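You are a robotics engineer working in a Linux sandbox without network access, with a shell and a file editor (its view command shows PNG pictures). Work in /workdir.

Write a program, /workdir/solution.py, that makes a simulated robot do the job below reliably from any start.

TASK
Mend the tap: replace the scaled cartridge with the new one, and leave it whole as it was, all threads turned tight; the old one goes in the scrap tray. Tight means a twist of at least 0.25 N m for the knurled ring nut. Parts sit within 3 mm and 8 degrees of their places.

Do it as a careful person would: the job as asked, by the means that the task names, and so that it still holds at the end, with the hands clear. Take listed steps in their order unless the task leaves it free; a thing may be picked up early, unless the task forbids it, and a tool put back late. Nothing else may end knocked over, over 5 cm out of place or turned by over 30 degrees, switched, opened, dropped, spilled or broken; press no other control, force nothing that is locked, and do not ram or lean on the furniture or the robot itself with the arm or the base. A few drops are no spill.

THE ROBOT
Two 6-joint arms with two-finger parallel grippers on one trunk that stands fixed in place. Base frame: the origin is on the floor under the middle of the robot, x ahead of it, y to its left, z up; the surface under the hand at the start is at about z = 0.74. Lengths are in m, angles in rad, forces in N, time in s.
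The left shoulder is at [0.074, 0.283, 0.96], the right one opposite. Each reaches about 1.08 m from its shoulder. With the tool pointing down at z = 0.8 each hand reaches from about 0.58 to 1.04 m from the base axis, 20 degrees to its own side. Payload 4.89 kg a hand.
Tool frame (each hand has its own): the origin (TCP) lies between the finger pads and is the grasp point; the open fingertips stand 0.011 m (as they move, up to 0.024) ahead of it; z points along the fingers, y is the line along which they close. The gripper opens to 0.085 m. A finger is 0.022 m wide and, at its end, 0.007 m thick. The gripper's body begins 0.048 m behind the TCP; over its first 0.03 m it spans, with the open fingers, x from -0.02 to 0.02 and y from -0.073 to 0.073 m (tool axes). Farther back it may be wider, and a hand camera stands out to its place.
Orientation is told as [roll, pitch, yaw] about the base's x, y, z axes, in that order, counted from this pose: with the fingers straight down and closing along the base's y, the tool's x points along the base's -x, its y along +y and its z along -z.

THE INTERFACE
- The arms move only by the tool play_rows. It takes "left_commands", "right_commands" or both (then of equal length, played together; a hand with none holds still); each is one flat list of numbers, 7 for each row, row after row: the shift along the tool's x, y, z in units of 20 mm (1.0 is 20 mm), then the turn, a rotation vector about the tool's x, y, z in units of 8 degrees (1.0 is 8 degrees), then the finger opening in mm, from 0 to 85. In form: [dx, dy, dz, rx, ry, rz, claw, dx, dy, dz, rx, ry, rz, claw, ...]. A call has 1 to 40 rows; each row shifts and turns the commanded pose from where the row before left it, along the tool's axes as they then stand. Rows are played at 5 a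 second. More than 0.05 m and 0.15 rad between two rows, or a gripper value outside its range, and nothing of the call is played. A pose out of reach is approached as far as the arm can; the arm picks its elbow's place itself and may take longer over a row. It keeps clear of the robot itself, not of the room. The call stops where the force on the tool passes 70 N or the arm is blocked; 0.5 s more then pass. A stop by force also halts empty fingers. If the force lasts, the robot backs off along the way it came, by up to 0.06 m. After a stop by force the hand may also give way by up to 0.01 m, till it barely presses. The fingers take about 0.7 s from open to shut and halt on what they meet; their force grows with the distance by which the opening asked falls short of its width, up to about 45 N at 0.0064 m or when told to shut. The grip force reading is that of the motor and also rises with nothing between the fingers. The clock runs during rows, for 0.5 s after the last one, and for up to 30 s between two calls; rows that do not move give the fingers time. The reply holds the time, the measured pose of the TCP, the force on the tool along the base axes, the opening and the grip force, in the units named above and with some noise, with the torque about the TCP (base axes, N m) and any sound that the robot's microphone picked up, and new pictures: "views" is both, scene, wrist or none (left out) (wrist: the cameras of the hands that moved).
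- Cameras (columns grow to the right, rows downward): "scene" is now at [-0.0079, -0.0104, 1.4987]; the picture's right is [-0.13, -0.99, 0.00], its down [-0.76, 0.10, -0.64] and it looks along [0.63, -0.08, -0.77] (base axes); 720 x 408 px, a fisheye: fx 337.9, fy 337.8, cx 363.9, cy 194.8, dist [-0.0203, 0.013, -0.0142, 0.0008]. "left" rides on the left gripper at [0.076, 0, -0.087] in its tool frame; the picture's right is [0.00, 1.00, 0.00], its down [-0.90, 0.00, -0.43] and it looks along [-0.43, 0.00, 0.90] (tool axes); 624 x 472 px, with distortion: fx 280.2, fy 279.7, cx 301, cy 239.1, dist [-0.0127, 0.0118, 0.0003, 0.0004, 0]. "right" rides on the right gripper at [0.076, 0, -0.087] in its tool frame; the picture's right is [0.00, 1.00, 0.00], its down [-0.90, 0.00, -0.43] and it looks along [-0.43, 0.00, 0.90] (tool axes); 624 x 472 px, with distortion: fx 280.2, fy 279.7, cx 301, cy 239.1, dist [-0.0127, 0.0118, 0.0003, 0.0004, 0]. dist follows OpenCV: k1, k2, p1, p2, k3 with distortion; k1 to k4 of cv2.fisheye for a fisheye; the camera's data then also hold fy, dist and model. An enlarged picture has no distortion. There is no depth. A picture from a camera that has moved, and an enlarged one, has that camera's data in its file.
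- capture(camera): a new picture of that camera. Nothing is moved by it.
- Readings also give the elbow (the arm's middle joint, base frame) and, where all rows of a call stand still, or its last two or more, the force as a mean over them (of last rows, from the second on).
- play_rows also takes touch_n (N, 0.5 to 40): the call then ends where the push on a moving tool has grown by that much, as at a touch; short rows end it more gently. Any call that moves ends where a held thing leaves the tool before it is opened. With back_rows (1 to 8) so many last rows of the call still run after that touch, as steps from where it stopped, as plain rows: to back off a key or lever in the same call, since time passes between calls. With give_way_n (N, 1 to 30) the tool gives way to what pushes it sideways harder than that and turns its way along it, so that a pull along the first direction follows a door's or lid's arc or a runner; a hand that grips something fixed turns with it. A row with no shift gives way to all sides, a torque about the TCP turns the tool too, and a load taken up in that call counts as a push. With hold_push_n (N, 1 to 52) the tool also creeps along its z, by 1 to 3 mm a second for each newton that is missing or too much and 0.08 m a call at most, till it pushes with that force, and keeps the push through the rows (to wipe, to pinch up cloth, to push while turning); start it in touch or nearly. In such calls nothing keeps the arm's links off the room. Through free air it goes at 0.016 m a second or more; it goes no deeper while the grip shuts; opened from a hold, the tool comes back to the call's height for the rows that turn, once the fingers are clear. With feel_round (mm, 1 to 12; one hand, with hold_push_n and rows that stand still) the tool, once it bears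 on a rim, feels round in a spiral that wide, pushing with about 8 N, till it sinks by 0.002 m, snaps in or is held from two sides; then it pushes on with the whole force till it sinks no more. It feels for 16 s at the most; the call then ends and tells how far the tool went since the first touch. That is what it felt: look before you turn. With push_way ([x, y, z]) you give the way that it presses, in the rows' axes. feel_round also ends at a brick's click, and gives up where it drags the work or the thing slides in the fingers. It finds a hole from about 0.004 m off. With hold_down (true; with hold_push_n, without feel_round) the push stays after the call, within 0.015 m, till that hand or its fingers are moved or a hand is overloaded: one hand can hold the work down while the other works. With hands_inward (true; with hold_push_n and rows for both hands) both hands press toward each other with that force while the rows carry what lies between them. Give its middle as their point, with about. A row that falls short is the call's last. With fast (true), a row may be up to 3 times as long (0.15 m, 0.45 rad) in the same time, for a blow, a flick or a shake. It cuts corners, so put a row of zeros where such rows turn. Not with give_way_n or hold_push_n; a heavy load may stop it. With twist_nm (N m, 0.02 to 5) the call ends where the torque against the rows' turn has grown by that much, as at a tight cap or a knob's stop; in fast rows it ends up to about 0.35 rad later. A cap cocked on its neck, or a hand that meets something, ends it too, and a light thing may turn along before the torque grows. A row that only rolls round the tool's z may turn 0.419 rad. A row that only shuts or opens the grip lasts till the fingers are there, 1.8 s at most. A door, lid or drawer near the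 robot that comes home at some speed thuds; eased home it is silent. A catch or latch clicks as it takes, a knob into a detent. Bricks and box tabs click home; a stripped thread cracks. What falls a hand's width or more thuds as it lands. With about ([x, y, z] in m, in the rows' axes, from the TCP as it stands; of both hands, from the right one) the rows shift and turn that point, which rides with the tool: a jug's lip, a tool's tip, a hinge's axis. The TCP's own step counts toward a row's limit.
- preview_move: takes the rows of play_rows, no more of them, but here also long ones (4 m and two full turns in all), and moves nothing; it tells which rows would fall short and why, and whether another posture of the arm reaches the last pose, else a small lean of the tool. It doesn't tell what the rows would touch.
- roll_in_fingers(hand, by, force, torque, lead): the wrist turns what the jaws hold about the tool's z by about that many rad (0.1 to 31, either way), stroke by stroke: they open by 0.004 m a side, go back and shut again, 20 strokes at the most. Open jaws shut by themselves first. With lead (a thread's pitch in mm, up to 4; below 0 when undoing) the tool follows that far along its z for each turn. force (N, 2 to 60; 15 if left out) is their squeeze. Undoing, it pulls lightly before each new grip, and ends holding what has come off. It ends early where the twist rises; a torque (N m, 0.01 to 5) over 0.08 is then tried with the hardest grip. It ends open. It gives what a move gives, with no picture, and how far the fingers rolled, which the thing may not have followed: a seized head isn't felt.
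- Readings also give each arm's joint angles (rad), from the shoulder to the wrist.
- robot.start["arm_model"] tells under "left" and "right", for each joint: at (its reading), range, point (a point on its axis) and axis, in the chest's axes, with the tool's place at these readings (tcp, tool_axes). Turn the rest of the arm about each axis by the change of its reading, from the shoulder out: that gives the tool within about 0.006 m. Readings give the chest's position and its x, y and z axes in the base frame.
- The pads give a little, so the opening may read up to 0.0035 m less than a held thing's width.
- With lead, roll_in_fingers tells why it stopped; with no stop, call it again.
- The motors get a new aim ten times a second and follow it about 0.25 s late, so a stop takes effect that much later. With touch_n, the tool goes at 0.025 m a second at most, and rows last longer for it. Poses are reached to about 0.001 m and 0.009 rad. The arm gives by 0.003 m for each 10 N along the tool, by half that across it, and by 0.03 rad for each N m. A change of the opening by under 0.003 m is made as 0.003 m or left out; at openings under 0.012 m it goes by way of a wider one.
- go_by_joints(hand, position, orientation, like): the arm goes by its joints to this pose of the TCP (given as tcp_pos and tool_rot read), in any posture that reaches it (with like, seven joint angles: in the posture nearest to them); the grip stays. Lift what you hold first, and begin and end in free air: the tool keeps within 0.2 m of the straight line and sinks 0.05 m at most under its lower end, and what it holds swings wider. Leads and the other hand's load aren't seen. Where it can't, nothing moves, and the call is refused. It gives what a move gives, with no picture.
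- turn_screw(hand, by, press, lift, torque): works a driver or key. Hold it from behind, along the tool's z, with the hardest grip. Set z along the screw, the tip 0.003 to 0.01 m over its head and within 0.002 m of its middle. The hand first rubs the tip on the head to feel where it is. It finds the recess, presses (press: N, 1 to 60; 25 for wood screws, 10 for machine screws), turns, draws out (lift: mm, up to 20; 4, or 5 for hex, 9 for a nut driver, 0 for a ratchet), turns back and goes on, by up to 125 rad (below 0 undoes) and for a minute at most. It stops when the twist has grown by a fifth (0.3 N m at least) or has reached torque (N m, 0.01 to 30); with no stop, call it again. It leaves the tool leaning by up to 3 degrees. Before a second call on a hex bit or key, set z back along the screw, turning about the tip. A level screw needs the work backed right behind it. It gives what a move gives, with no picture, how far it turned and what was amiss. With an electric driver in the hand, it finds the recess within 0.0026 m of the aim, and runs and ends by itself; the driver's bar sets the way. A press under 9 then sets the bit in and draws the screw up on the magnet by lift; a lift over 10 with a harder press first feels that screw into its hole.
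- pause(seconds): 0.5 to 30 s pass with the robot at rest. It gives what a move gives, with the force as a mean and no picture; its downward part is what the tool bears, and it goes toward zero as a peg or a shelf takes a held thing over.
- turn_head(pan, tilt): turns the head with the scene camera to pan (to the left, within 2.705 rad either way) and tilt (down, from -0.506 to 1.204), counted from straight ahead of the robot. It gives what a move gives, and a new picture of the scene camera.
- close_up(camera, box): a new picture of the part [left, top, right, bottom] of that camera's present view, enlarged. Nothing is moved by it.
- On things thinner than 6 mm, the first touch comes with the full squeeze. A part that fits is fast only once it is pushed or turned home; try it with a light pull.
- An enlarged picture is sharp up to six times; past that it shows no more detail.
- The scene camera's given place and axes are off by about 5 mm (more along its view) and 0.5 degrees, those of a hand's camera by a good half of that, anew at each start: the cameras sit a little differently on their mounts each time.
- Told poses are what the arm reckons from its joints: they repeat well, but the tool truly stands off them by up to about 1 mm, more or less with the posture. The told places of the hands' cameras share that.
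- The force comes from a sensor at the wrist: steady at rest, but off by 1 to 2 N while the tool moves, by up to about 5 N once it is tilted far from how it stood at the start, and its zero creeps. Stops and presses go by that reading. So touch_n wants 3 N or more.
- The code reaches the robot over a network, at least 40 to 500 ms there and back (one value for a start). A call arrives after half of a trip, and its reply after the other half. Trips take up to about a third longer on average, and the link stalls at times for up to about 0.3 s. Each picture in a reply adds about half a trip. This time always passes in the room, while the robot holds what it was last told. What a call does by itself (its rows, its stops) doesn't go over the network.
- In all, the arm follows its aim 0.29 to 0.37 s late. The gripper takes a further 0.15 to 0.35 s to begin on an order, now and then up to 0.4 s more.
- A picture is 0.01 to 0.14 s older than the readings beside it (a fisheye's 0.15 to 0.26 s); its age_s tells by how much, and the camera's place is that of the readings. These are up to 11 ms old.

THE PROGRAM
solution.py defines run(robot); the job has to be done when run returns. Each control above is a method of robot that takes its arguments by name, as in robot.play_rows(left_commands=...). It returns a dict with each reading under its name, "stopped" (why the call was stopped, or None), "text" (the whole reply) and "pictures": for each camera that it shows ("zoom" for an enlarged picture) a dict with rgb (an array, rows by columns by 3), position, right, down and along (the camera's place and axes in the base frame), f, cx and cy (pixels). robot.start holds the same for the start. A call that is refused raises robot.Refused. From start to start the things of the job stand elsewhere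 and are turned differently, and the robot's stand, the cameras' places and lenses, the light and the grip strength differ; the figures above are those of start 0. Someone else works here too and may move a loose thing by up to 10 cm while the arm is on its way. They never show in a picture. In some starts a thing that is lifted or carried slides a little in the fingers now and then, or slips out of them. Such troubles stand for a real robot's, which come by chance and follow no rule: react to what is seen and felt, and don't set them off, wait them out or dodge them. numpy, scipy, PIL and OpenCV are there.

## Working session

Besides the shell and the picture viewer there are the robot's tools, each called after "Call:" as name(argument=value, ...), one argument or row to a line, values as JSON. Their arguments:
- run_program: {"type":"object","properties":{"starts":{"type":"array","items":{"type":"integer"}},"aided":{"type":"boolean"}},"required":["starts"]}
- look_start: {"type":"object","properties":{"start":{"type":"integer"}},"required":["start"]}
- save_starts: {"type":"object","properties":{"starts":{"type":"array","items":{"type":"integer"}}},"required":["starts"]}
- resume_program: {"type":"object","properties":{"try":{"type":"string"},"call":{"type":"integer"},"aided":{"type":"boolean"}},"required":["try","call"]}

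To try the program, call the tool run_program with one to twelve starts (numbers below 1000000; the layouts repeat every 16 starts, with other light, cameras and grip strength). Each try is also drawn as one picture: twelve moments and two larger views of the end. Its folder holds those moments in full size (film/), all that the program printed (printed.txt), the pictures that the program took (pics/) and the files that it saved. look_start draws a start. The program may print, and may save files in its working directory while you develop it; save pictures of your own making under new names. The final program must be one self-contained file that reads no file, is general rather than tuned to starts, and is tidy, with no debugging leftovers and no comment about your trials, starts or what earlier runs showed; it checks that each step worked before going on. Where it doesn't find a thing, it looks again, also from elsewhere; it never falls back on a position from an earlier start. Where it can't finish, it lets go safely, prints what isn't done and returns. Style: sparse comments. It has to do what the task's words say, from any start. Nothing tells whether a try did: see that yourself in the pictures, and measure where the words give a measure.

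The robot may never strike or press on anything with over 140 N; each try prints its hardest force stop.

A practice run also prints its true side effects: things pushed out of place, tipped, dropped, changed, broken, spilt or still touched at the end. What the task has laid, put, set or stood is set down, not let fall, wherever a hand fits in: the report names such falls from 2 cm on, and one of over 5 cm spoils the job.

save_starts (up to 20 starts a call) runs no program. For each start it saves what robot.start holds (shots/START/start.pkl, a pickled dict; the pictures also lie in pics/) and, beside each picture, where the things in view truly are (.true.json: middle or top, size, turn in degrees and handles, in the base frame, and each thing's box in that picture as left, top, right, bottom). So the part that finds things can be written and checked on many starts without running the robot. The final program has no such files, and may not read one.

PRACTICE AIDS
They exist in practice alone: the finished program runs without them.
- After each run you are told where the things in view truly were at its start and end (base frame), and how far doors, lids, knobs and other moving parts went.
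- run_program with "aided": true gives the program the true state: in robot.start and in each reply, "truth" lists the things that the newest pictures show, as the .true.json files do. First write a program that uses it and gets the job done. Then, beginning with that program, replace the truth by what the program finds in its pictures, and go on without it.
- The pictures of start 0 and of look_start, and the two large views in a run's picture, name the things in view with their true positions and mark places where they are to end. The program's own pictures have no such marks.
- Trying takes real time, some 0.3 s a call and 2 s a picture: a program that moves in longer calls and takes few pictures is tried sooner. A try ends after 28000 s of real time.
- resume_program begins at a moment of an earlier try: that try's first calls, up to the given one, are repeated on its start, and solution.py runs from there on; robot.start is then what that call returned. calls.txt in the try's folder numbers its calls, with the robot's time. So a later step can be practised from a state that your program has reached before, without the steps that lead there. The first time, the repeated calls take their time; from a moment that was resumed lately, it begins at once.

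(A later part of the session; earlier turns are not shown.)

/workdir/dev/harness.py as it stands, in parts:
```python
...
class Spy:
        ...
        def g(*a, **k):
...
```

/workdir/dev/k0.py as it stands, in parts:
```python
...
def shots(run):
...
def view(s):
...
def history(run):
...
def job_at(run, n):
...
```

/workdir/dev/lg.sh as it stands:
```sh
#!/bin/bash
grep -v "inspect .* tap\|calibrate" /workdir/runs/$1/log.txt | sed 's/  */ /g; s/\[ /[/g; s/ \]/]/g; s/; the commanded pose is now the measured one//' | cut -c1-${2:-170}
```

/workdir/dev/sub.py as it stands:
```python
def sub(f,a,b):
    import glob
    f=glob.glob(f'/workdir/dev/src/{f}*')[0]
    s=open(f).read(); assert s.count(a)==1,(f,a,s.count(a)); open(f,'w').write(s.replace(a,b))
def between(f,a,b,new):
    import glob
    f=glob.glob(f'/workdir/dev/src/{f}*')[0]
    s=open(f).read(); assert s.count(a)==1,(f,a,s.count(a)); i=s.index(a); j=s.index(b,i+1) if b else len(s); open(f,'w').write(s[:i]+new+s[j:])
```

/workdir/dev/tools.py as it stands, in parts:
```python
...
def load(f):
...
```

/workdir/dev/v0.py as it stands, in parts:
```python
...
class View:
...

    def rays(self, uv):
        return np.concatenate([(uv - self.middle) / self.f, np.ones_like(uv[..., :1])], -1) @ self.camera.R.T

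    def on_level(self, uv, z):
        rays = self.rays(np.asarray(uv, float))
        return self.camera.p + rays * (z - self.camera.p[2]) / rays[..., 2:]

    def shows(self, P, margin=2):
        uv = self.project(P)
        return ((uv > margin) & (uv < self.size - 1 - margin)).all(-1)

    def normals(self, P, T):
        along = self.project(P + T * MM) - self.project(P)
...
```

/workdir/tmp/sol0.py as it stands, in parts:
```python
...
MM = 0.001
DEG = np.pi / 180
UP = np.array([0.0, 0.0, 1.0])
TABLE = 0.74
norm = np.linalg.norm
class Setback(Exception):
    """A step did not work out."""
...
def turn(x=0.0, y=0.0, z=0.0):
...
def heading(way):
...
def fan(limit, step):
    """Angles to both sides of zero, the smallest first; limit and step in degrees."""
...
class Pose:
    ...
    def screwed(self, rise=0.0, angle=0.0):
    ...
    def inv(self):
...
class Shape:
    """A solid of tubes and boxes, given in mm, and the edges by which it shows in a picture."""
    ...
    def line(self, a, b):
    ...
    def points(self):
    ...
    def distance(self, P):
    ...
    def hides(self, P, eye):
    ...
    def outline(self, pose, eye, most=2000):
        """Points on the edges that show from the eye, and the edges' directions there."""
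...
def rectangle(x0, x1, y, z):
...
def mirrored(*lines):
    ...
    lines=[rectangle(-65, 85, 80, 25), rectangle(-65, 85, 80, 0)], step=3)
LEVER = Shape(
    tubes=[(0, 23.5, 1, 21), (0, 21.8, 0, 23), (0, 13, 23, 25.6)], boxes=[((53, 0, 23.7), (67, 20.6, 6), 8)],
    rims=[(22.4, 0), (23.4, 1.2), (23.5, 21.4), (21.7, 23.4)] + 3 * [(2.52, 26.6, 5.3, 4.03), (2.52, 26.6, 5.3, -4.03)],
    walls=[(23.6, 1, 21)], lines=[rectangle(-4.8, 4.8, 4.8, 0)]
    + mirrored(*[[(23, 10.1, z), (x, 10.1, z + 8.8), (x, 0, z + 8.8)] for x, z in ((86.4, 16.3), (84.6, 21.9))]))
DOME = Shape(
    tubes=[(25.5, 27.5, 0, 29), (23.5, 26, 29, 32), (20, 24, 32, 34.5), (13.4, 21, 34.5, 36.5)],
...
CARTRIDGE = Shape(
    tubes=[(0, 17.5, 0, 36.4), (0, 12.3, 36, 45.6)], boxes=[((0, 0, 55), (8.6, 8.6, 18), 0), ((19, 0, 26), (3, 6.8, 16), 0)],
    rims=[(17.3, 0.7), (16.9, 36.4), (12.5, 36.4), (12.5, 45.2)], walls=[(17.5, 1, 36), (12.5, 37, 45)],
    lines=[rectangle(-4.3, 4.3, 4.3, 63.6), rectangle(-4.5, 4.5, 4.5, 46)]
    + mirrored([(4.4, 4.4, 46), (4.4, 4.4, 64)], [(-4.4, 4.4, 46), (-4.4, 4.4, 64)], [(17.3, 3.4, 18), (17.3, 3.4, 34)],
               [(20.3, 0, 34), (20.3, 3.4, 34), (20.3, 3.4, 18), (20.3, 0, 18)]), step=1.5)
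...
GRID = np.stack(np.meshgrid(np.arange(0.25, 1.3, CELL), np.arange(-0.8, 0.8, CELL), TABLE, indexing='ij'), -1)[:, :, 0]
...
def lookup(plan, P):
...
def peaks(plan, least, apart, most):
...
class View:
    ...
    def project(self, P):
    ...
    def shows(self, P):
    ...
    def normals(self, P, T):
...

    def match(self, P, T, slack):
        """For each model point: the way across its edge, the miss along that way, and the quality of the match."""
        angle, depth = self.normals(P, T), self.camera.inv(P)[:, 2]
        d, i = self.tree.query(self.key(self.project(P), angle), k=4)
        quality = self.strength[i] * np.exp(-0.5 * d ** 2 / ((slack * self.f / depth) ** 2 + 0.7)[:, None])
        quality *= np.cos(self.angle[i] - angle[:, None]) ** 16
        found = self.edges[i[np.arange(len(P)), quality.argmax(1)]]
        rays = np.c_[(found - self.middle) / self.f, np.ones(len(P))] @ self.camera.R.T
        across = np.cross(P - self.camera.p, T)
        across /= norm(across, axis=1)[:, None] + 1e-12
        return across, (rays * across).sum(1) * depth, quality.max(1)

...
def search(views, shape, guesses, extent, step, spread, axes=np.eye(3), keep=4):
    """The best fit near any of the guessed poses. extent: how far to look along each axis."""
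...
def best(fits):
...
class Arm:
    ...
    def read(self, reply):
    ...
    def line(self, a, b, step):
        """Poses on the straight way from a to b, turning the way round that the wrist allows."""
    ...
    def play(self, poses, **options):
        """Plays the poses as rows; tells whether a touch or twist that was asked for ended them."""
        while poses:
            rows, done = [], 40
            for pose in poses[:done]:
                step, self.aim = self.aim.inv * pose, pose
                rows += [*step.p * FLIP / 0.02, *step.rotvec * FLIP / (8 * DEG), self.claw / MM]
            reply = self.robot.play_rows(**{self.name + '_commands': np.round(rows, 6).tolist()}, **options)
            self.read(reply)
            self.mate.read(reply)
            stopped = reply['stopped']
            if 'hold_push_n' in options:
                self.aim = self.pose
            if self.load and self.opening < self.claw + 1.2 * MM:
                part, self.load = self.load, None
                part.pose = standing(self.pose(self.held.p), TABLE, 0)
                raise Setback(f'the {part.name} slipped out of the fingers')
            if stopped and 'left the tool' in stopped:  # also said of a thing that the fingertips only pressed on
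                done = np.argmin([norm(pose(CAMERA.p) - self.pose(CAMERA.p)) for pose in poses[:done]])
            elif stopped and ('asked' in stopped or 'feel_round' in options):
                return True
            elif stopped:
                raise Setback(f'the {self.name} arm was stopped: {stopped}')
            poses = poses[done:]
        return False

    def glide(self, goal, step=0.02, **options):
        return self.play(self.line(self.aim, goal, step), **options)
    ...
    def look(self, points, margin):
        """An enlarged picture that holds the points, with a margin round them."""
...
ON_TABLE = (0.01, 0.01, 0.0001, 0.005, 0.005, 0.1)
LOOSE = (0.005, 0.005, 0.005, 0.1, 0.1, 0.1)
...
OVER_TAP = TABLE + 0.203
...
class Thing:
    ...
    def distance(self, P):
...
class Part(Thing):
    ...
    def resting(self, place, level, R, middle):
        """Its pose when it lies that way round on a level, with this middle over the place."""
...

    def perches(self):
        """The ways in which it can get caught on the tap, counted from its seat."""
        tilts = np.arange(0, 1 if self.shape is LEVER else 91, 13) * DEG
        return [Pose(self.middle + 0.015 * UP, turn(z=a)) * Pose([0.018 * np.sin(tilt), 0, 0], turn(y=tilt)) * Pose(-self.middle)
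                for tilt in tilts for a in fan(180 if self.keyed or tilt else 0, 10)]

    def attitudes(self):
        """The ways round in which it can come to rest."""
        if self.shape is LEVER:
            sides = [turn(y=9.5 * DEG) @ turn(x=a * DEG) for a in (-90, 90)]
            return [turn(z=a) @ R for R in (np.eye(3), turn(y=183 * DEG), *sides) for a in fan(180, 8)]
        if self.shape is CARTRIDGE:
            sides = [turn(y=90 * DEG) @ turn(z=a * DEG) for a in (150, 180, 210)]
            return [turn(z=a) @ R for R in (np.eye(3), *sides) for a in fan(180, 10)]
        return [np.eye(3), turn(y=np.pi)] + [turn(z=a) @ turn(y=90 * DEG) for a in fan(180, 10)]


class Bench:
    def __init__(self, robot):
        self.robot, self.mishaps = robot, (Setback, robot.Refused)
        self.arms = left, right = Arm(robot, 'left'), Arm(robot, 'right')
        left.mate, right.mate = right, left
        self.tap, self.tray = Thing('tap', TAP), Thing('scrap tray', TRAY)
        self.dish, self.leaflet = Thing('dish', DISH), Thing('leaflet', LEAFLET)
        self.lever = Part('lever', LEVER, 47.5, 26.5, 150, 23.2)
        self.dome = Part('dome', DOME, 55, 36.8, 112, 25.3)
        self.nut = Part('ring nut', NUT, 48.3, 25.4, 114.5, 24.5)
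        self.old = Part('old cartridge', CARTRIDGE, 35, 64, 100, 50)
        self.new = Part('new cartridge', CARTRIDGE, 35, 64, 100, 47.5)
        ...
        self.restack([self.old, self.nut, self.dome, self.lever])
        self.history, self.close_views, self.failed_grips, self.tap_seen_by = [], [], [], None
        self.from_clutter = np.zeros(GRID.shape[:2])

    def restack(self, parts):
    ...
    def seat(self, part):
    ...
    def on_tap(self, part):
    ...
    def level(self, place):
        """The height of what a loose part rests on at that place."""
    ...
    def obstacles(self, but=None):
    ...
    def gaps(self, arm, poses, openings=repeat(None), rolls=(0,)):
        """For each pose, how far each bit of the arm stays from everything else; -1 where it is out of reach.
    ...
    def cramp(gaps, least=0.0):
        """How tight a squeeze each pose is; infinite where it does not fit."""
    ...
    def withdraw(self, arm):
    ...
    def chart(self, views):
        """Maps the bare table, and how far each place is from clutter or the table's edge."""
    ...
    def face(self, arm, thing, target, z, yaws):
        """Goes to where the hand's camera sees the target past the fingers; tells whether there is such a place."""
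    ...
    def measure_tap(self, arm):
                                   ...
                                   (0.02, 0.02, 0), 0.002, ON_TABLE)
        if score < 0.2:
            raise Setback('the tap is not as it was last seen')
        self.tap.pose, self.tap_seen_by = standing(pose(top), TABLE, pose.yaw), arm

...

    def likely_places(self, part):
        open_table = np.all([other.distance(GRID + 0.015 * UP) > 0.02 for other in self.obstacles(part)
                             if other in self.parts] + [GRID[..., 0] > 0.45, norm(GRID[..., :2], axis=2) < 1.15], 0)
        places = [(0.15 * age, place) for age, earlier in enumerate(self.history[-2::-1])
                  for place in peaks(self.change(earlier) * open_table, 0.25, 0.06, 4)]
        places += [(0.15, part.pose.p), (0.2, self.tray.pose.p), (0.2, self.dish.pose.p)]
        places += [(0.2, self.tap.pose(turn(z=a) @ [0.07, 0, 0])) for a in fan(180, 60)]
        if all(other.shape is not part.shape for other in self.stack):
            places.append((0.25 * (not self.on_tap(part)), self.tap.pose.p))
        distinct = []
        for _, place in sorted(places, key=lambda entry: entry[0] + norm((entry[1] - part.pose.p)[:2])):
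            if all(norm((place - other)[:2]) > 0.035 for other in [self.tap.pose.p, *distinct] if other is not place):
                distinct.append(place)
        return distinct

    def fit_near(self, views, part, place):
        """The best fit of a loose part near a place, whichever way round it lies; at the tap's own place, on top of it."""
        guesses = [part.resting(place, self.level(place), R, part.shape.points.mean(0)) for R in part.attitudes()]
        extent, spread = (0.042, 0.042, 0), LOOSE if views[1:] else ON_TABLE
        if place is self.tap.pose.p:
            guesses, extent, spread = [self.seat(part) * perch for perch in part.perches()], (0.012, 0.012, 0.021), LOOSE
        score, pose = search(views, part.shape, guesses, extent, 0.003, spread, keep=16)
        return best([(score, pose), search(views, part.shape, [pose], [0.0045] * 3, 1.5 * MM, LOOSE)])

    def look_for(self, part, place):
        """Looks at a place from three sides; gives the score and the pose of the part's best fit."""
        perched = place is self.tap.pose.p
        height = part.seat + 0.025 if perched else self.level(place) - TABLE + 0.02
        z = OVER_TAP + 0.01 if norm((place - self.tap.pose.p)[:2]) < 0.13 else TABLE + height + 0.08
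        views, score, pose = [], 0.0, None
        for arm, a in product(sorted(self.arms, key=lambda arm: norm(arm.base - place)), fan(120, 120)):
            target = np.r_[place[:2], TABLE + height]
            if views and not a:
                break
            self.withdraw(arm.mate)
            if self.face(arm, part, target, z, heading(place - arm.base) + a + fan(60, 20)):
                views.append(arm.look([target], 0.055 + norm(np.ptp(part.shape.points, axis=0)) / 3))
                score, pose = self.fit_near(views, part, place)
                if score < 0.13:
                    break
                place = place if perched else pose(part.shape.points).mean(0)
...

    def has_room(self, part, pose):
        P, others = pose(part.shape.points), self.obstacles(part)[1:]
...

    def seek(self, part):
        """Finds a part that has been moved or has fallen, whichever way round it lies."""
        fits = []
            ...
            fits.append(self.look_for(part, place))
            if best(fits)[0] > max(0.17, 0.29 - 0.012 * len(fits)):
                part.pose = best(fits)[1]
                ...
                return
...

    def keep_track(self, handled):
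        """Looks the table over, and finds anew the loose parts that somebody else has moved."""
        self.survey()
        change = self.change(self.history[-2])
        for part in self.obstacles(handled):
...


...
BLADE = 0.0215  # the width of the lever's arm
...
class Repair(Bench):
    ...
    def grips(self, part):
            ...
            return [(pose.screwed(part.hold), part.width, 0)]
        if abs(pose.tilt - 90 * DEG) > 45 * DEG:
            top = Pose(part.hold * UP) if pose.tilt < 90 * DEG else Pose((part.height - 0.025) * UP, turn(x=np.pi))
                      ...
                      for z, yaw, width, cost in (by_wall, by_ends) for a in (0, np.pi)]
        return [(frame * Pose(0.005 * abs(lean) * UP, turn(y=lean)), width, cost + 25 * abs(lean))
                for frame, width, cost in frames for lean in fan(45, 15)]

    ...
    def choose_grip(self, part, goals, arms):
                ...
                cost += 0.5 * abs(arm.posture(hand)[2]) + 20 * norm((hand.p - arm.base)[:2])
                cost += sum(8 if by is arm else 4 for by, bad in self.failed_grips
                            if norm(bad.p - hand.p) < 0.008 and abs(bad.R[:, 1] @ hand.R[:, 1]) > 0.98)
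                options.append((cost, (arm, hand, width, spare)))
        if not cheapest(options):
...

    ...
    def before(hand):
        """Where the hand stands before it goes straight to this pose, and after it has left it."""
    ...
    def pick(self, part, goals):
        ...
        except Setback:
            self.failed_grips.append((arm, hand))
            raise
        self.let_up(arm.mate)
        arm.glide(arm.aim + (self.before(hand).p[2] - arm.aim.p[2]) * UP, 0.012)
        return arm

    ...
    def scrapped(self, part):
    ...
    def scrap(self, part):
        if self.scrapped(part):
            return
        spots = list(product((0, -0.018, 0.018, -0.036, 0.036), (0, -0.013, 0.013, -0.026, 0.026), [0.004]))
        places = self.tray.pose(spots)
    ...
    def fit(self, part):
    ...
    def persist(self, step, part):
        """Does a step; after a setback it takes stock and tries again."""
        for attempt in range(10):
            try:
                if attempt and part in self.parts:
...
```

View /workdir/tmp/m.png

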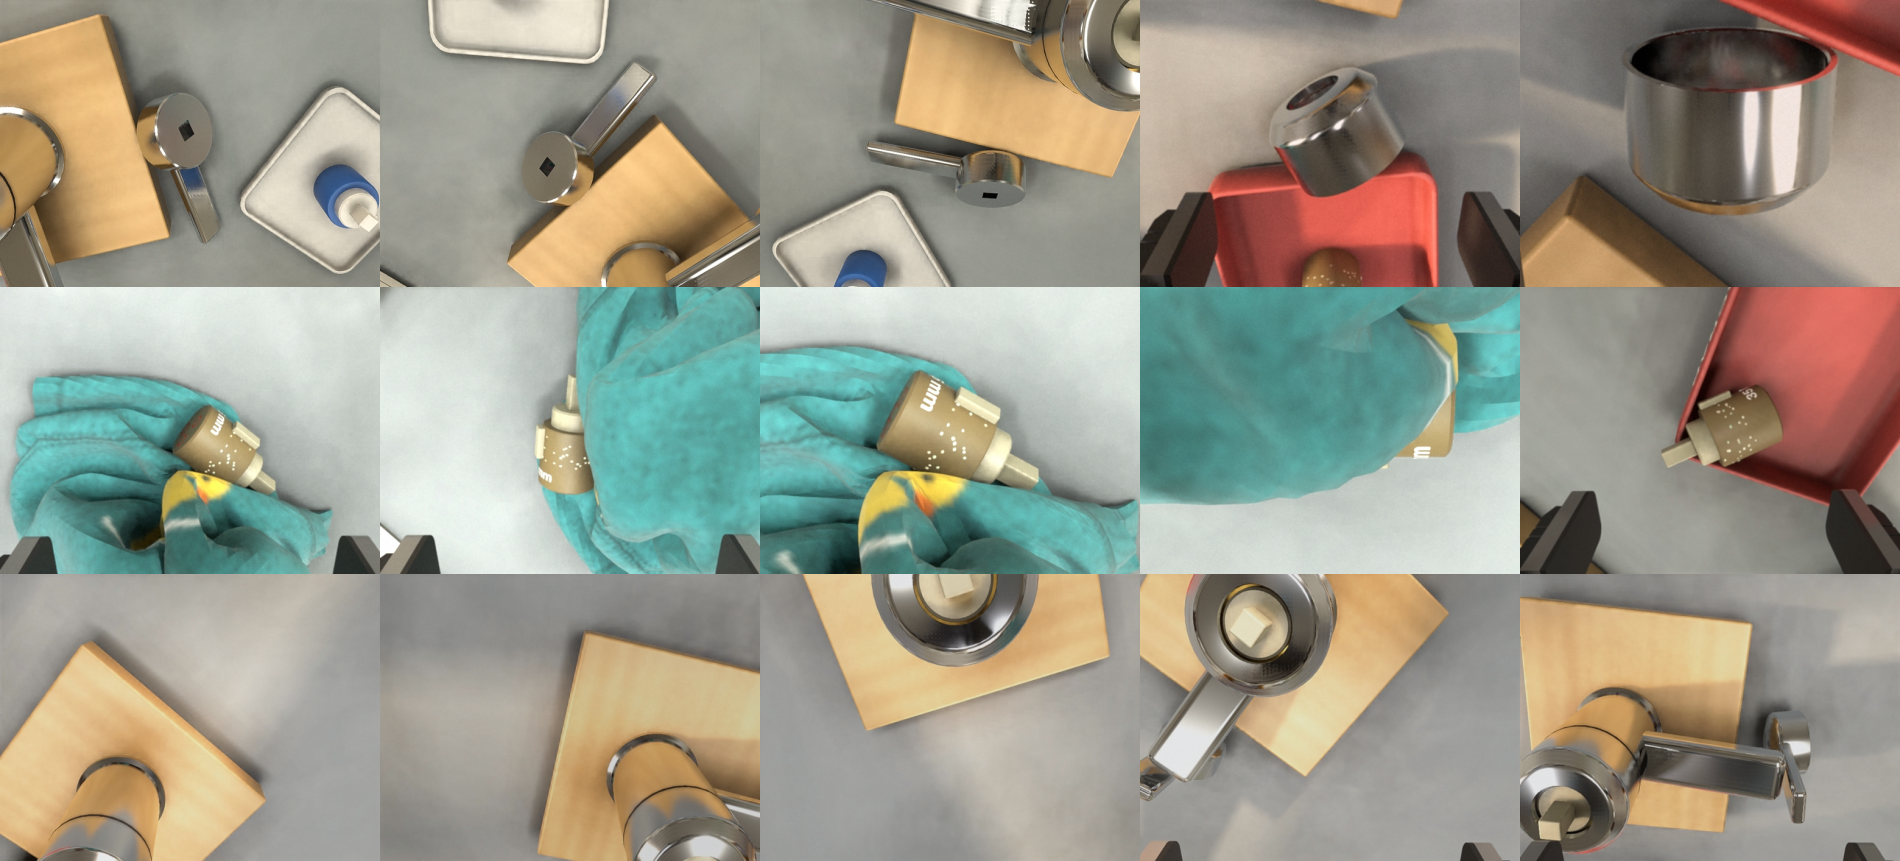

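```bash
cd /workdir && cat > dev/k15.py <<'EOF'
import sys; sys.path.insert(0,'dev')
from k0 import *
import time
np.set_printoptions(precision=3,suppress=True,linewidth=200)
N={'lever':'tap lever','dome':'chrome dome','nut':'knurled ring nut','old':'scaled cartridge','new':'new cartridge'}
HUB=copy.copy(LEVER); HUB.edges=LEVER.edges[abs(norm(LEVER.edges[:,:2],axis=1)-.022)<.002]; HUB.boxes=LEVER.boxes[:0]
DIRS=[turn(z=a)@turn(y=t) for t in np.linspace(0,np.pi,14) for a in np.linspace(0,2*np.pi,int(26*np.sin(t))+1,endpoint=False)]
print(len(DIRS))
for run,n,name,place in (('045_start36',63,'lever',(.765,.1)),('045_start36',100,'lever',(.764,.058)),('045_start43',55,'lever',(.86,-.16)),('045_start43',192,'lever',(.86,-.16)),('045_start45',241,'old',(.52,-.17)),('045_start41',173,'old',(.7,-.255))):
    snaps,_=pickle.load(open(f'runs/{run}/snaps.pkl','rb')); k=min(x for x in snaps if x>=n)
    job=job_at(run,k); part=getattr(job,name); sh=[s for s in shots(run) if n-9<s['n']<=n and 'look_for' in s['ctx']][-3:]
    c=np.r_[place,TABLE+.03]
    V=[view(s) for s in sh]; V=[v for v in V if v.shows(c)]; t=sh[-1]['truth'][N[name]]; print(run,len(V),t['centre'],t['tilt'])
    t0=time.time(); body=HUB if name=='lever' else part.shape
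    sc,p=search(V,body,[Pose(c,R)*Pose(-part.middle) for R in DIRS],(.044,.044,.016),.004,LOOSE,keep=40)
    print('  ',round(sc,2),p(part.middle),round(p.tilt/DEG),round(time.time()-t0,1))
    G=[(p*Pose(part.middle,turn(x=f))*Pose(-part.middle)).screwed(angle=a) for f in (0,np.pi) for a in fan(180*part.keyed,6)]
    sc,p=search(V,part.shape,G,[.0045]*3,1.5*MM,LOOSE,keep=8)
    print('  ',round(sc,2),p(part.middle),p([.0315*(name=='lever'),0,part.height/2]),round(p.tilt/DEG),round(time.time()-t0,1))
EOF
python dev/k15.py; dev/lg.sh 036_start65 150 | grep "look_for old" | head -3
```

```text
224
045_start36 3 [0.782, 0.091, 0.761] 134
   0.28 [0.751 0.093 0.765] 136 9.8
   0.34 [0.751 0.093 0.766] [0.782 0.093 0.765] 136 10.8
045_start36 3 [0.782, 0.091, 0.761] 134
   0.33 [0.75  0.093 0.766] 135 11.4
   0.4 [0.75  0.093 0.766] [0.782 0.093 0.765] 135 12.7
045_start43 2 [0.859, -0.165, 0.796] 84
   0.41 [ 0.825 -0.139  0.801] 69 6.6
   0.44 [ 0.823 -0.141  0.795] [ 0.823 -0.13   0.766] 110 7.2
045_start43 3 [0.859, -0.165, 0.796] 84
   0.21 [ 0.818 -0.15   0.796] 96 10.6
   0.22 [ 0.813 -0.148  0.803] [ 0.827 -0.154  0.831] 97 11.6
045_start45 3 [0.525, -0.166, 0.76] 91
   0.16 [ 0.518 -0.163  0.76 ] 89 8.7
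   0.26 [ 0.519 -0.163  0.76 ] [ 0.524 -0.167  0.76 ] 89 9.6
045_start41 3 [0.707, -0.24, 0.768] 76
   0.43 [ 0.702 -0.245  0.766] 76 9.1
   0.44 [ 0.702 -0.245  0.766] [ 0.705 -0.239  0.768] 76 10.0
[284 521s] look_for old cartridge [765. -105.] 0.00 (0.13) est [748. -91.9 757.2] tilt 86 true [0.756, -0.096, 0.769] 74.0 67 
[286 530s] look_for old cartridge [880. -125.] 0.00 (0.11) est [840.4 -115.3 757.3] tilt 90 true [0.756, -0.096, 0.769] 74.0 67 
[294 548s] look_for old cartridge [806. -130.] 0.21 (0.21) est [745.3 -91.4 767.7] tilt 98 true [0.756, -0.096, 0.769] 74.0 67 
```

```bash
cd /workdir && PYTHONPATH=dev python - <<'EOF'
from sub import *
sub(2, """    def match(self, P, T, slack):""", """    def rays(self, uv):
        return np.c_[(uv - self.middle) / self.f, np.ones(len(uv))] @ self.camera.R.T

    def ignore(self, shape, pose, z):
        \"\"\"Strikes out the edges of a known thing, and all that lie where it hides the height z.\"\"\"
        eye, rays = self.camera.p, self.rays(self.edges)
        P, T = shape.outline(pose, eye)
        d, i = cKDTree(self.project(P)).query(self.edges)
        own = (d < 0.005 * self.f / norm(P - eye, axis=1)[i]) & (np.cos(self.angle - self.normals(P, T)[i]) ** 2 > 0.97)
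        self.strength[own | shape.hides(pose.inv(eye + rays * (z - eye[2]) / rays[:, 2:]), pose.inv(eye))] = 0

    def match(self, P, T, slack):""")
sub(2, """        found = self.edges[i[np.arange(len(P)), quality.argmax(1)]]
        rays = np.c_[(found - self.middle) / self.f, np.ones(len(P))] @ self.camera.R.T
""", """        rays = self.rays(self.edges[i[np.arange(len(P)), quality.argmax(1)]])
""")
EOF
cat > dev/k16.py <<'EOF'
import sys,re,os,time; sys.path.insert(0,'dev')
from k0 import *
np.set_printoptions(precision=3,suppress=True,linewidth=200)
N={'lever':'tap lever','dome':'chrome dome','ring nut':'knurled ring nut','old cartridge':'scaled cartridge','new cartridge':'new cartridge'}
def cases(pattern,least=.165):
  for d in sorted(glob.glob(f'runs/{pattern}*')):
    run=os.path.basename(d)
    if not os.path.exists(d+'/snaps.pkl') or 'look_for' not in open(d+'/log.txt').read(): continue
    L=pickle.load(open(d+'/shots.pkl','rb')); snaps,H=pickle.load(open(d+'/snaps.pkl','rb')); last=0; seen=[]; job=None
    for m in re.finditer(r'\[(\d+) \d+s\] +look_for ([a-z ]+) \[(.*?)\] [\d.]+ \(([\d.]+)',open(d+'/log.txt').read()):
        n,name,sc=int(m[1]),m[2],float(m[4]); sh=[s for s in L if last<s['n']<=n and s['ctx'][-1:]==['look_for']][-3:]; last=n
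        if sc<least or not sh: continue
        _,p,R=sh[-1]['fits'][-1]; pose=Pose(p,R); t=sh[-1]['truth'][N[name]]
        if any(norm(p-q)<.015 for q in seen): continue
        seen.append(p); k=max(x for x in snaps if x<=n)
        if job is None: job=job_at(run,min(snaps)); T={t.name:t for t in (job.tap,job.tray,job.dish,job.leaflet,*job.parts)}
        for kk,q in snaps[k]['things'].items(): T[kk].pose=q and Pose(*q)
        job.restack([T[x] for x in snaps[k]['stack']]); part=T[name]
        if norm(np.array(m[3].split(),float)/1000-job.tap.pose.p[:2])<.002: continue
        yield run,n,job,part,[view(s) for s in sh],pose,sc,t
def good(part,pose,t): return norm(pose([.0315*(part.name=='lever'),0,part.height/2])-t['centre'])<.012 and abs(pose.tilt/DEG-t['tilt'])<15
if __name__=='__main__':
  out={True:[],False:[]}
  for run,n,job,part,V,pose,sc,t in cases(sys.argv[1]):
    for v in V:
        for th in job.obstacles(part):
            if th is not job.leaflet: v.ignore(th.shape,th.pose,TABLE+.035)
    s2,p2=job.fit_near(V,part,pose(part.shape.points).mean(0))
    out[bool(good(part,p2,t))].append(f"{part.name[:3]}{len(V)} {sc:.2f}>{s2:.2f}"+'!'*(good(part,p2,t)!=good(part,pose,t)))
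  for k in out: print(k,' '.join(out[k]))
EOF
(python dev/k16.py 03[4567] > tmp/a.txt 2>&1 &); time python dev/k16.py 04[45]; sleep 60; cat tmp/a.txt
```

```text
Traceback (most recent call last):
  File "/workdir/dev/k16.py", line 29, in <module>
    out[bool(good(part,p2,t))].append(f"{part.name[:3]}{len(V)} {sc:.2f}>{s2:.2f}"+'!'*(good(part,p2,t)!=good(part,pose,t)))
                                                                                   ~~~^^~~~~~~~~~~~~~~~~~~~~~~~~~~~~~~~~~~~
TypeError: can't multiply sequence by non-int of type 'numpy.bool'Traceback (most recent call last):
  File "/workdir/dev/k16.py", line 29, in <module>
    out[bool(good(part,p2,t))].append(f"{part.name[:3]}{len(V)} {sc:.2f}>{s2:.2f}"+'!'*(good(part,p2,t)!=good(part,pose,t)))
                                                                                   ~~~^^~~~~~~~~~~~~~~~~~~~~~~~~~~~~~~~~~~~
TypeError: can't multiply sequence by non-int of type 'numpy.bool'

real	0m3.447s
user	0m3.209s
sys	0m0.164s
```

```bash
cd /workdir && sed -i "s/'!'\*(good/'!'*int(good/" dev/k16.py; python dev/k16.py 03[4567] > tmp/a.txt 2>&1 & cd /workdir; time python dev/k16.py 04[45]; wait; cat tmp/a.txt
```

```text
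True lev3 0.35>0.35 dom3 0.33>0.33 lev3 0.37>0.37 dom3 0.32>0.31 old3 0.30>0.30 dom3 0.28>0.28 old3 0.41>0.41 rin3 0.54>0.54 old3 0.22>0.22 rin3 0.53>0.53 lev3 0.39>0.39
False dom3 0.23>0.22 dom3 0.23>0.23 dom2 0.18>0.29 dom3 0.17>0.08 lev3 0.18>0.18 lev3 0.19>0.08 lev3 0.18>0.16 lev3 0.18>0.05 lev3 0.17>0.04 lev3 0.17>0.06 dom3 0.23>0.10 dom3 0.18>0.15 dom3 0.21>0.16 dom3 0.23>0.10 dom1 0.19>0.07 dom1 0.18>0.11 dom3 0.23>0.16 dom3 0.17>0.17 dom3 0.26>0.15 dom2 0.17>0.08 old2 0.48>0.10 lev2 0.18>0.15 lev3 0.17>0.08 lev2 0.22>0.13 lev3 0.19>0.12 lev3 0.19>0.07 lev2 0.17>0.11 lev3 0.19>0.12 lev3 0.18>0.08 lev3 0.18>0.11 lev2 0.19>0.14 lev3 0.18>0.11 lev3 0.17>0.13 lev2 0.23>0.11 lev3 0.18>0.09 lev2 0.17>0.14 lev1 0.31>0.11 lev3 0.17>0.14 lev3 0.19>0.19 lev3 0.17>0.15 lev1 0.20>0.39 lev3 0.19>0.10 lev3 0.17>0.17 old3 0.18>0.18 old3 0.42>0.05 old3 0.17>0.15 old3 0.18>0.18
True lev3 0.40>0.40 lev3 0.33>0.33 dom3 0.40>0.40 dom3 0.32>0.32 rin3 0.60>0.60 rin3 0.53>0.53 new3 0.53>0.53 rin3 0.50>0.51 lev3 0.29>0.28 old3 0.35>0.35 lev3 0.40>0.39 lev3 0.42>0.41 lev3 0.41>0.41 lev3 0.33>0.32 lev3 0.31>0.31 lev3 0.34>0.34 lev3 0.39>0.39 lev3 0.39>0.39 lev3 0.35>0.35 lev3 0.39>0.38 lev3 0.29>0.29 new3 0.43>0.43 lev3 0.33>0.33 new3 0.37>0.37 lev3 0.37>0.37 new3 0.42>0.42 dom3 0.27>0.27 rin3 0.41>0.41 rin3 0.48>0.49 new3 0.25>0.26 lev3 0.38>0.36 new3 0.47>0.47 dom3 0.40>0.40 lev3 0.41>0.41 lev3 0.35>0.35 new3 0.41>0.41 new3 0.45>0.45 rin3 0.57>0.56 lev3 0.40>0.40 new3 0.42>0.41
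False dom3 0.17>0.27 dom1 0.28>0.33! old3 0.21>0.20 old1 0.23>0.12 old2 0.19>0.07 old3 0.58>0.05 old1 0.26>0.08 dom3 0.20>0.12 dom2 0.20>0.09 dom3 0.24>0.17 dom3 0.22>0.23 dom2 0.19>0.06 dom3 0.22>0.09 dom1 0.47>0.53 dom1 0.27>0.54 dom1 0.31>0.40 dom2 0.20>0.28 dom2 0.19>0.47 dom3 0.25>0.04 lev1 0.30>0.31 new1 0.60>0.07 new2 0.18>0.12 rin3 0.17>0.07
real	2m43.032s
user	2m37.812s
sys	0m0.503s
```

```bash
cd /workdir && PYTHONPATH=dev python - <<'EOF'
from sub import *
between(1, "LEVER = Shape(", "DOME = Shape(", """HUB_TUBES = [(0, 23.5, 1, 21), (0, 21.8, 0, 23), (0, 13, 23, 25.6)]
HUB_RIMS = [(22.4, 0), (23.4, 1.2), (23.5, 21.4), (21.7, 23.4)]
HUB = Shape(tubes=HUB_TUBES, rims=HUB_RIMS, walls=[(23.6, 1, 21)])
LEVER = Shape(
    tubes=HUB_TUBES, boxes=[((53, 0, 23.7), (67, 20.6, 6), 8)],
    rims=HUB_RIMS + 3 * [(2.52, 26.6, 5.3, 4.03), (2.52, 26.6, 5.3, -4.03)], walls=[(23.6, 1, 21)],
    lines=[rectangle(-4.8, 4.8, 4.8, 0)]
    + mirrored(*[[(23, 10.1, z), (x, 10.1, z + 8.8), (x, 0, z + 8.8)] for x, z in ((86.4, 16.3), (84.6, 21.9))]))
""")
between(4, "    def perches(self):", "    def attitudes(self):", "")
sub(4, """        self.history, self.close_views, self.failed_grips, self.tap_seen_by = [], [], [], None
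""", """        self.history, self.step_start = [], 0  # all overviews, and the one that the present step began with
        self.close_views, self.failed_grips, self.tap_seen_by = [], [], None
""")
sub(4, "        if score < 0.2:\n            raise Setback(f'the {part.name} is not where", "        if score < (0.2 if pose.tilt < 10 * DEG else 0.15):\n            raise Setback(f'the {part.name} is not where")
between(4, "    def likely_places(self, part):", "    def has_room(self", '''    def likely_places(self, part):
        open_table = np.all([other.distance(GRID + 0.015 * UP) > 0.02 for other in self.obstacles(part)
                             if other in self.parts] + [GRID[..., 0] > 0.45, norm(GRID[..., :2], axis=2) < 1.15], 0)
        ever = self.change(self.history[0]) * open_table
        lately = np.minimum(ever, self.change(self.history[self.step_start]))
        places = [(0.1 - 0.05 * lookup(lately, place), place) for place in peaks(lately, 0.25, 0.06, 4)]
        places += [(0.15, place) for place in peaks(ever, 0.25, 0.06, 5)]
        places += [(0.08, part.pose.p), (0.2, self.tray.pose.p), (0.2, self.dish.pose.p)]
        places += [(0.2, self.tap.pose(turn(z=a) @ [0.07, 0, 0])) for a in fan(180, 60)]
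        if all(other.shape is not part.shape for other in self.stack):
            places.append((-1 if self.on_tap(part) else 0.17, self.tap.pose.p))
        distinct = []
        for _, place in sorted(places, key=lambda entry: entry[0] + 0.4 * norm((entry[1] - part.pose.p)[:2])):
            if all(norm((place - other)[:2]) > 0.035 for other in [self.tap.pose.p, *distinct] if other is not place):
                distinct.append(place)
        return distinct

    def fit_resting(self, views, part, place):
        """The best fit of a loose part that lies flat near a place; at the tap's own place, on top of the tap."""
        guesses = [part.resting(place, self.level(place), R, part.shape.points.mean(0)) for R in part.attitudes()]
        extent, spread = (0.042, 0.042, 0), LOOSE if views[1:] else ON_TABLE
        if place is self.tap.pose.p:
            guesses = [self.seat(part).screwed(0.015, a) for a in fan(180 * part.keyed, 10)]
            extent, spread = (0.009, 0.009, 0.021), LOOSE
        score, pose = search(views, part.shape, guesses, extent, 0.003, spread, keep=16)
        return best([(score, pose), search(views, part.shape, [pose], [0.0045] * 3, 1.5 * MM, LOOSE)])

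    def fit_leaning(self, views, part, middle):
        """The best fit of a part in any attitude: first of its round body, then of its turn about that."""
        guesses = [Pose(middle, turn(z=a) @ turn(y=tilt)) * Pose(-part.middle) for tilt in np.linspace(0, np.pi, 14)
                   for a in np.linspace(0, 2 * np.pi, int(26 * np.sin(tilt)) + 1, endpoint=False)]
        body = HUB if part is self.lever else part.shape
        _, pose = search(views, body, guesses, (0.044, 0.044, 0.016), 0.004, LOOSE, keep=40)
        flipped = pose * Pose(2 * part.middle, turn(x=np.pi))
        guesses = [guess.screwed(angle=a) for guess in (pose, flipped) for a in fan(180 * part.keyed, 6)]
        return search(views, part.shape, guesses, [0.0045] * 3, 1.5 * MM, LOOSE, keep=8)

    def look_for(self, part, place):
        """Looks at a place from three sides; gives the score and the pose of the part's best fit."""
        perched, change = place is self.tap.pose.p, self.change(self.history[0])
        suspected = self.on_tap(part) if perched else lookup(change, place) > 0.6
        height = TABLE + part.seat + part.middle[2] + 0.015 if perched else self.level(place) + 0.026
        z = OVER_TAP + 0.01 if norm((place - self.tap.pose.p)[:2]) < 0.13 else 0
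        views, score, pose = [], 0.0, None
        for arm, a in product(sorted(self.arms, key=lambda arm: norm(arm.base - place)), fan(120, 120)):
            target = np.r_[place[:2], height]
            if views and not a:
                break
            self.withdraw(arm.mate)
            if self.face(arm, part, target, max(z, height + 0.075), heading(place - arm.base) + a + fan(60, 20)):
                views.append(arm.look([target], 0.055 + norm(np.ptp(part.shape.points, axis=0)) / 3))
                for thing in [] if perched else self.obstacles(part):
                    views[-1].ignore(thing.shape, thing.pose, TABLE + 0.035)
                score, pose = self.fit_resting(views, part, place)
                if score < 0.13 and not suspected:
                    break
                if score > 0.2 and not perched:
                    place = pose(part.shape.points).mean(0)
        if score < 0.3 and views[1:] and (suspected or perched):
            score, pose = best([(score, pose), self.fit_leaning(views, part, target)])
        if score < 0.13 or not self.has_room(part, pose):
            return 0.0, pose
        score *= np.mean([view.shows(pose(part.shape.points)) for view in views]) * (1 if views[1:] else 0.7)
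        return score * (1 if perched or lookup(change, pose(part.middle)) > 0.6 else 0.6), pose

''')
between(4, "            if best(fits)[0] > max(0.17", "    def keep_track", """            if best(fits)[0] > 0.275 - 0.008 * len(fits):
                break
        if best(fits)[0] < 0.16:
            raise Setback(f'the {part.name} is lost')
        part.pose = best(fits)[1]
        self.chart(self.history[-1])

""")
between(4, "        change = self.change(self.history[-2])", None, """        change = self.change(self.history[self.step_start])
        for part in self.obstacles(handled):
            if part in self.parts and lookup(change, part.pose(part.middle)) > 1.4:
                self.seek(part)
""")
sub(5, """        for attempt in range(10):
            try:""", """        self.step_start = len(self.history) - 1
        for attempt in range(10):
            try:""")
between(5, "        if abs(pose.tilt - 90 * DEG) > 45 * DEG:", "        return [(frame * Pose(0.005", """        frames, pinches = [], []
        if abs(pose.tilt - 90 * DEG) > 40 * DEG:
            top = Pose(part.hold * UP) if pose.tilt < 90 * DEG else Pose((part.height - 0.025) * UP, turn(x=np.pi))
            flats = fan(180, 15) + 7.5 * DEG if part.shape is CARTRIDGE else fan(180, 30)
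            frames = [((pose * top).screwed(angle=a), part.width, 6 * abs(np.sin(a)) * part.keyed)
                      for a in flats if not part.keyed or abs(np.sin(a)) < 0.65]
        if abs(pose.tilt - 90 * DEG) < 50 * DEG:
            pinches = [((0.002 if part is self.lever else 0.01) * UP, np.cross(UP, pose.R[:, 2]), 0.008, part.width, 0),
                       (part.height / 2 * UP, pose.R[:, 2], 0.008, part.height, 30)]
        if part is self.lever:
            pinches += [((0.048, 0, 0.023), pose.R[:, 1], rise, BLADE, cost) for rise, cost in ((0.005, 18), (0.018, 22))]
        for point, closing, rise, width, cost in pinches:
            R = turn(z=heading(closing) - 90 * DEG) @ turn(x=np.arctan2(closing[2], norm(closing[:2])))
            frames += [(Pose(pose(point), R).screwed(rise, a), width, cost + 3 * a) for a in (0, np.pi)]
""")
between(5, "                cost += sum(8 if by is arm else 4", "                options.append((cost, (arm, hand", """                cost += sum(4 + 4 * (by is arm) + 9 * (claw == width + spare) + 9 * (bad.R[:, 2] @ hand.R[:, 2] > 0.98)
                            for by, bad, claw in self.failed_grips
                            if norm(bad.p - hand.p) < 0.008 and abs(bad.R[:, 1] @ hand.R[:, 1]) > 0.98)
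""")
sub(5, "self.failed_grips.append((arm, hand))", "self.failed_grips.append((arm, hand, width + spare))")
sub(5, """        arm.glide(arm.aim + (self.before(hand).p[2] - arm.aim.p[2]) * UP, 0.012)
""", """        ends = arm.aim + (self.before(hand).p[2] - arm.aim.p[2]) * UP, self.before(hand)
        ways = [arm.line(arm.aim, end, 0.012) for end in ends[:1 if self.on_tap(part) else 2]]
        arm.play(min(ways, key=lambda rows: self.cramp(self.gaps(arm, rows), -1).sum()))
""")
sub(5, """        if self.scrapped(part):
            return
        spots =""", """        spots =""")
sub(5, """        else:
            return False
        with suppress""", """        else:
            return part is self.old and self.scrapped(part)
        with suppress""")
EOF
sed -i 's/job.fit_near/job.fit_resting/' dev/k16.py
cat > dev/k17.py <<'EOF'
import sys; sys.path.insert(0,'dev')
from k16 import *
N2={'lever':'tap lever','dome':'chrome dome','nut':'knurled ring nut','old':'scaled cartridge','new':'new cartridge'}
for run,n,name,place in (('045_start36',63,'lever',(.765,.1)),('045_start43',55,'lever',(.86,-.16)),('045_start43',192,'lever',(.86,-.16)),('036_start65',294,'old',(.77,-.11)),('036_start68',120,'dome',None),('036_start69',152,'dome',None),('037_start48',479,'new',None),('045_start45',231,'old',None)):
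    snaps,_=pickle.load(open(f'runs/{run}/snaps.pkl','rb')); k=min(x for x in snaps if x>=n)
    job=job_at(run,k); part=getattr(job,name); sh=[s for s in shots(run) if n-9<s['n']<=n and 'look_for' in s['ctx']][-3:]
    c=np.r_[place,job.level(place)+.026] if place else job.seat(part)(part.middle+.015*UP)
    V=[view(s) for s in sh]; V=[v for v in V if v.shows(c)]; t=sh[-1]['truth'][N2[name]]
    for v in V:
        for th in job.obstacles(part)*bool(place): v.ignore(th.shape,th.pose,TABLE+.035)
    sc,p=job.fit_leaning(V,part,c); part.pose=p
    try: g=job.choose_grip(part,(),job.arms); g=(g[0].name,round(g[1].tilt/DEG),round((g[1].inv*p).tilt/DEG),g[2],g[3])
    except Setback: g=None
    print(run,len(V),t['centre'],t['tilt'],round(sc,2),p([.0315*(name=='lever'),0,part.height/2]),round(p.tilt/DEG),job.has_room(part,p),g)
EOF
python dev/k17.py
```

```text
045_start36 3 [0.782, 0.091, 0.761] 134 0.32 [0.782 0.093 0.764] 135 True ('left', 0, 135, np.float64(0.0475), 0.02)
045_start43 2 [0.859, -0.165, 0.796] 84 0.26 [ 0.862 -0.165  0.796] 84 True ('right', 3, 84, 0.0215, 0.02)
045_start43 3 [0.859, -0.165, 0.796] 84 0.2 [ 0.862 -0.165  0.798] 83 True ('right', 16, 68, 0.0215, 0.02)
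036_start65 3 [0.756, -0.096, 0.769] 67 0.48 [ 0.756 -0.097  0.768] 67 True ('right', 15, 52, np.float64(0.035), 0.008)
036_start68 3 [0.721, 0.011, 0.888] 40 0.43 [0.721 0.011 0.889] 40 True ('left', 40, 0, np.float64(0.055), 0.02)
036_start69 3 [0.879, 0.133, 0.889] 38 0.42 [0.878 0.132 0.89 ] 39 True ('left', 27, 45, np.float64(0.055), 0.02)
037_start48 2 [0.759, 0.061, 0.883] 72 0.47 [0.759 0.06  0.882] 71 True ('left', 0, 71, np.float64(0.035), 0.02)
045_start45 3 [0.525, -0.166, 0.76] 91 0.16 [ 0.718 -0.115  0.855] 156 True ('right', 39, 165, np.float64(0.035), 0.02)
```

```bash
cd /workdir && ls && ls dev dev/src tmp | head -150 && wc -l dev/src/*.py && cat dev/build.sh
```

```text
dev
pics
runs
shots
solution.py
start0
tmp
dev:
aided1.py
build.sh
e10.py
e11.py
e12.py
ends.py
g1.py
g2.py
g3.py
g4.py
g5.py
g6.py
g7.py
g8.py
h1.py
h2.py
harness.py
k0.py
k1.py
k10.py
k11.py
k12.py
k13.py
k14.py
k15.py
k16.py
k17.py
k2.py
k3.py
k4.py
k5.py
k6.py
k7.py
k8.py
k9.py
lay.py
lg.sh
lib0.py
m0.py
m1.py
m2.py
mock.py
mont.py
pr.sh
res.sh
src
state.py
sub.py
sum.sh
tools.py
v0.py
vis.py

dev/src:
1_geometry.py
2_vision.py
3_arm.py
4_bench.py
5_job.py

tmp:
a.txt
b.txt
drop.py
hook.py
lay.py
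m.png
m1.png
m2.png
most.py
sol.py
sol0.py
src_036
  198 dev/src/1_geometry.py
  165 dev/src/2_vision.py
  167 dev/src/3_arm.py
  407 dev/src/4_bench.py
  481 dev/src/5_job.py
 1418 total
#!/bin/bash
# build.sh [hook file]: program + logging harness;  build.sh final: the program alone
cd /workdir
if [ "$1" = final ]; then cat dev/src/[1-9]*.py > solution.py; else cat dev/src/[1-9]*.py $1 dev/harness.py > solution.py; fi
python -c "import solution"
```

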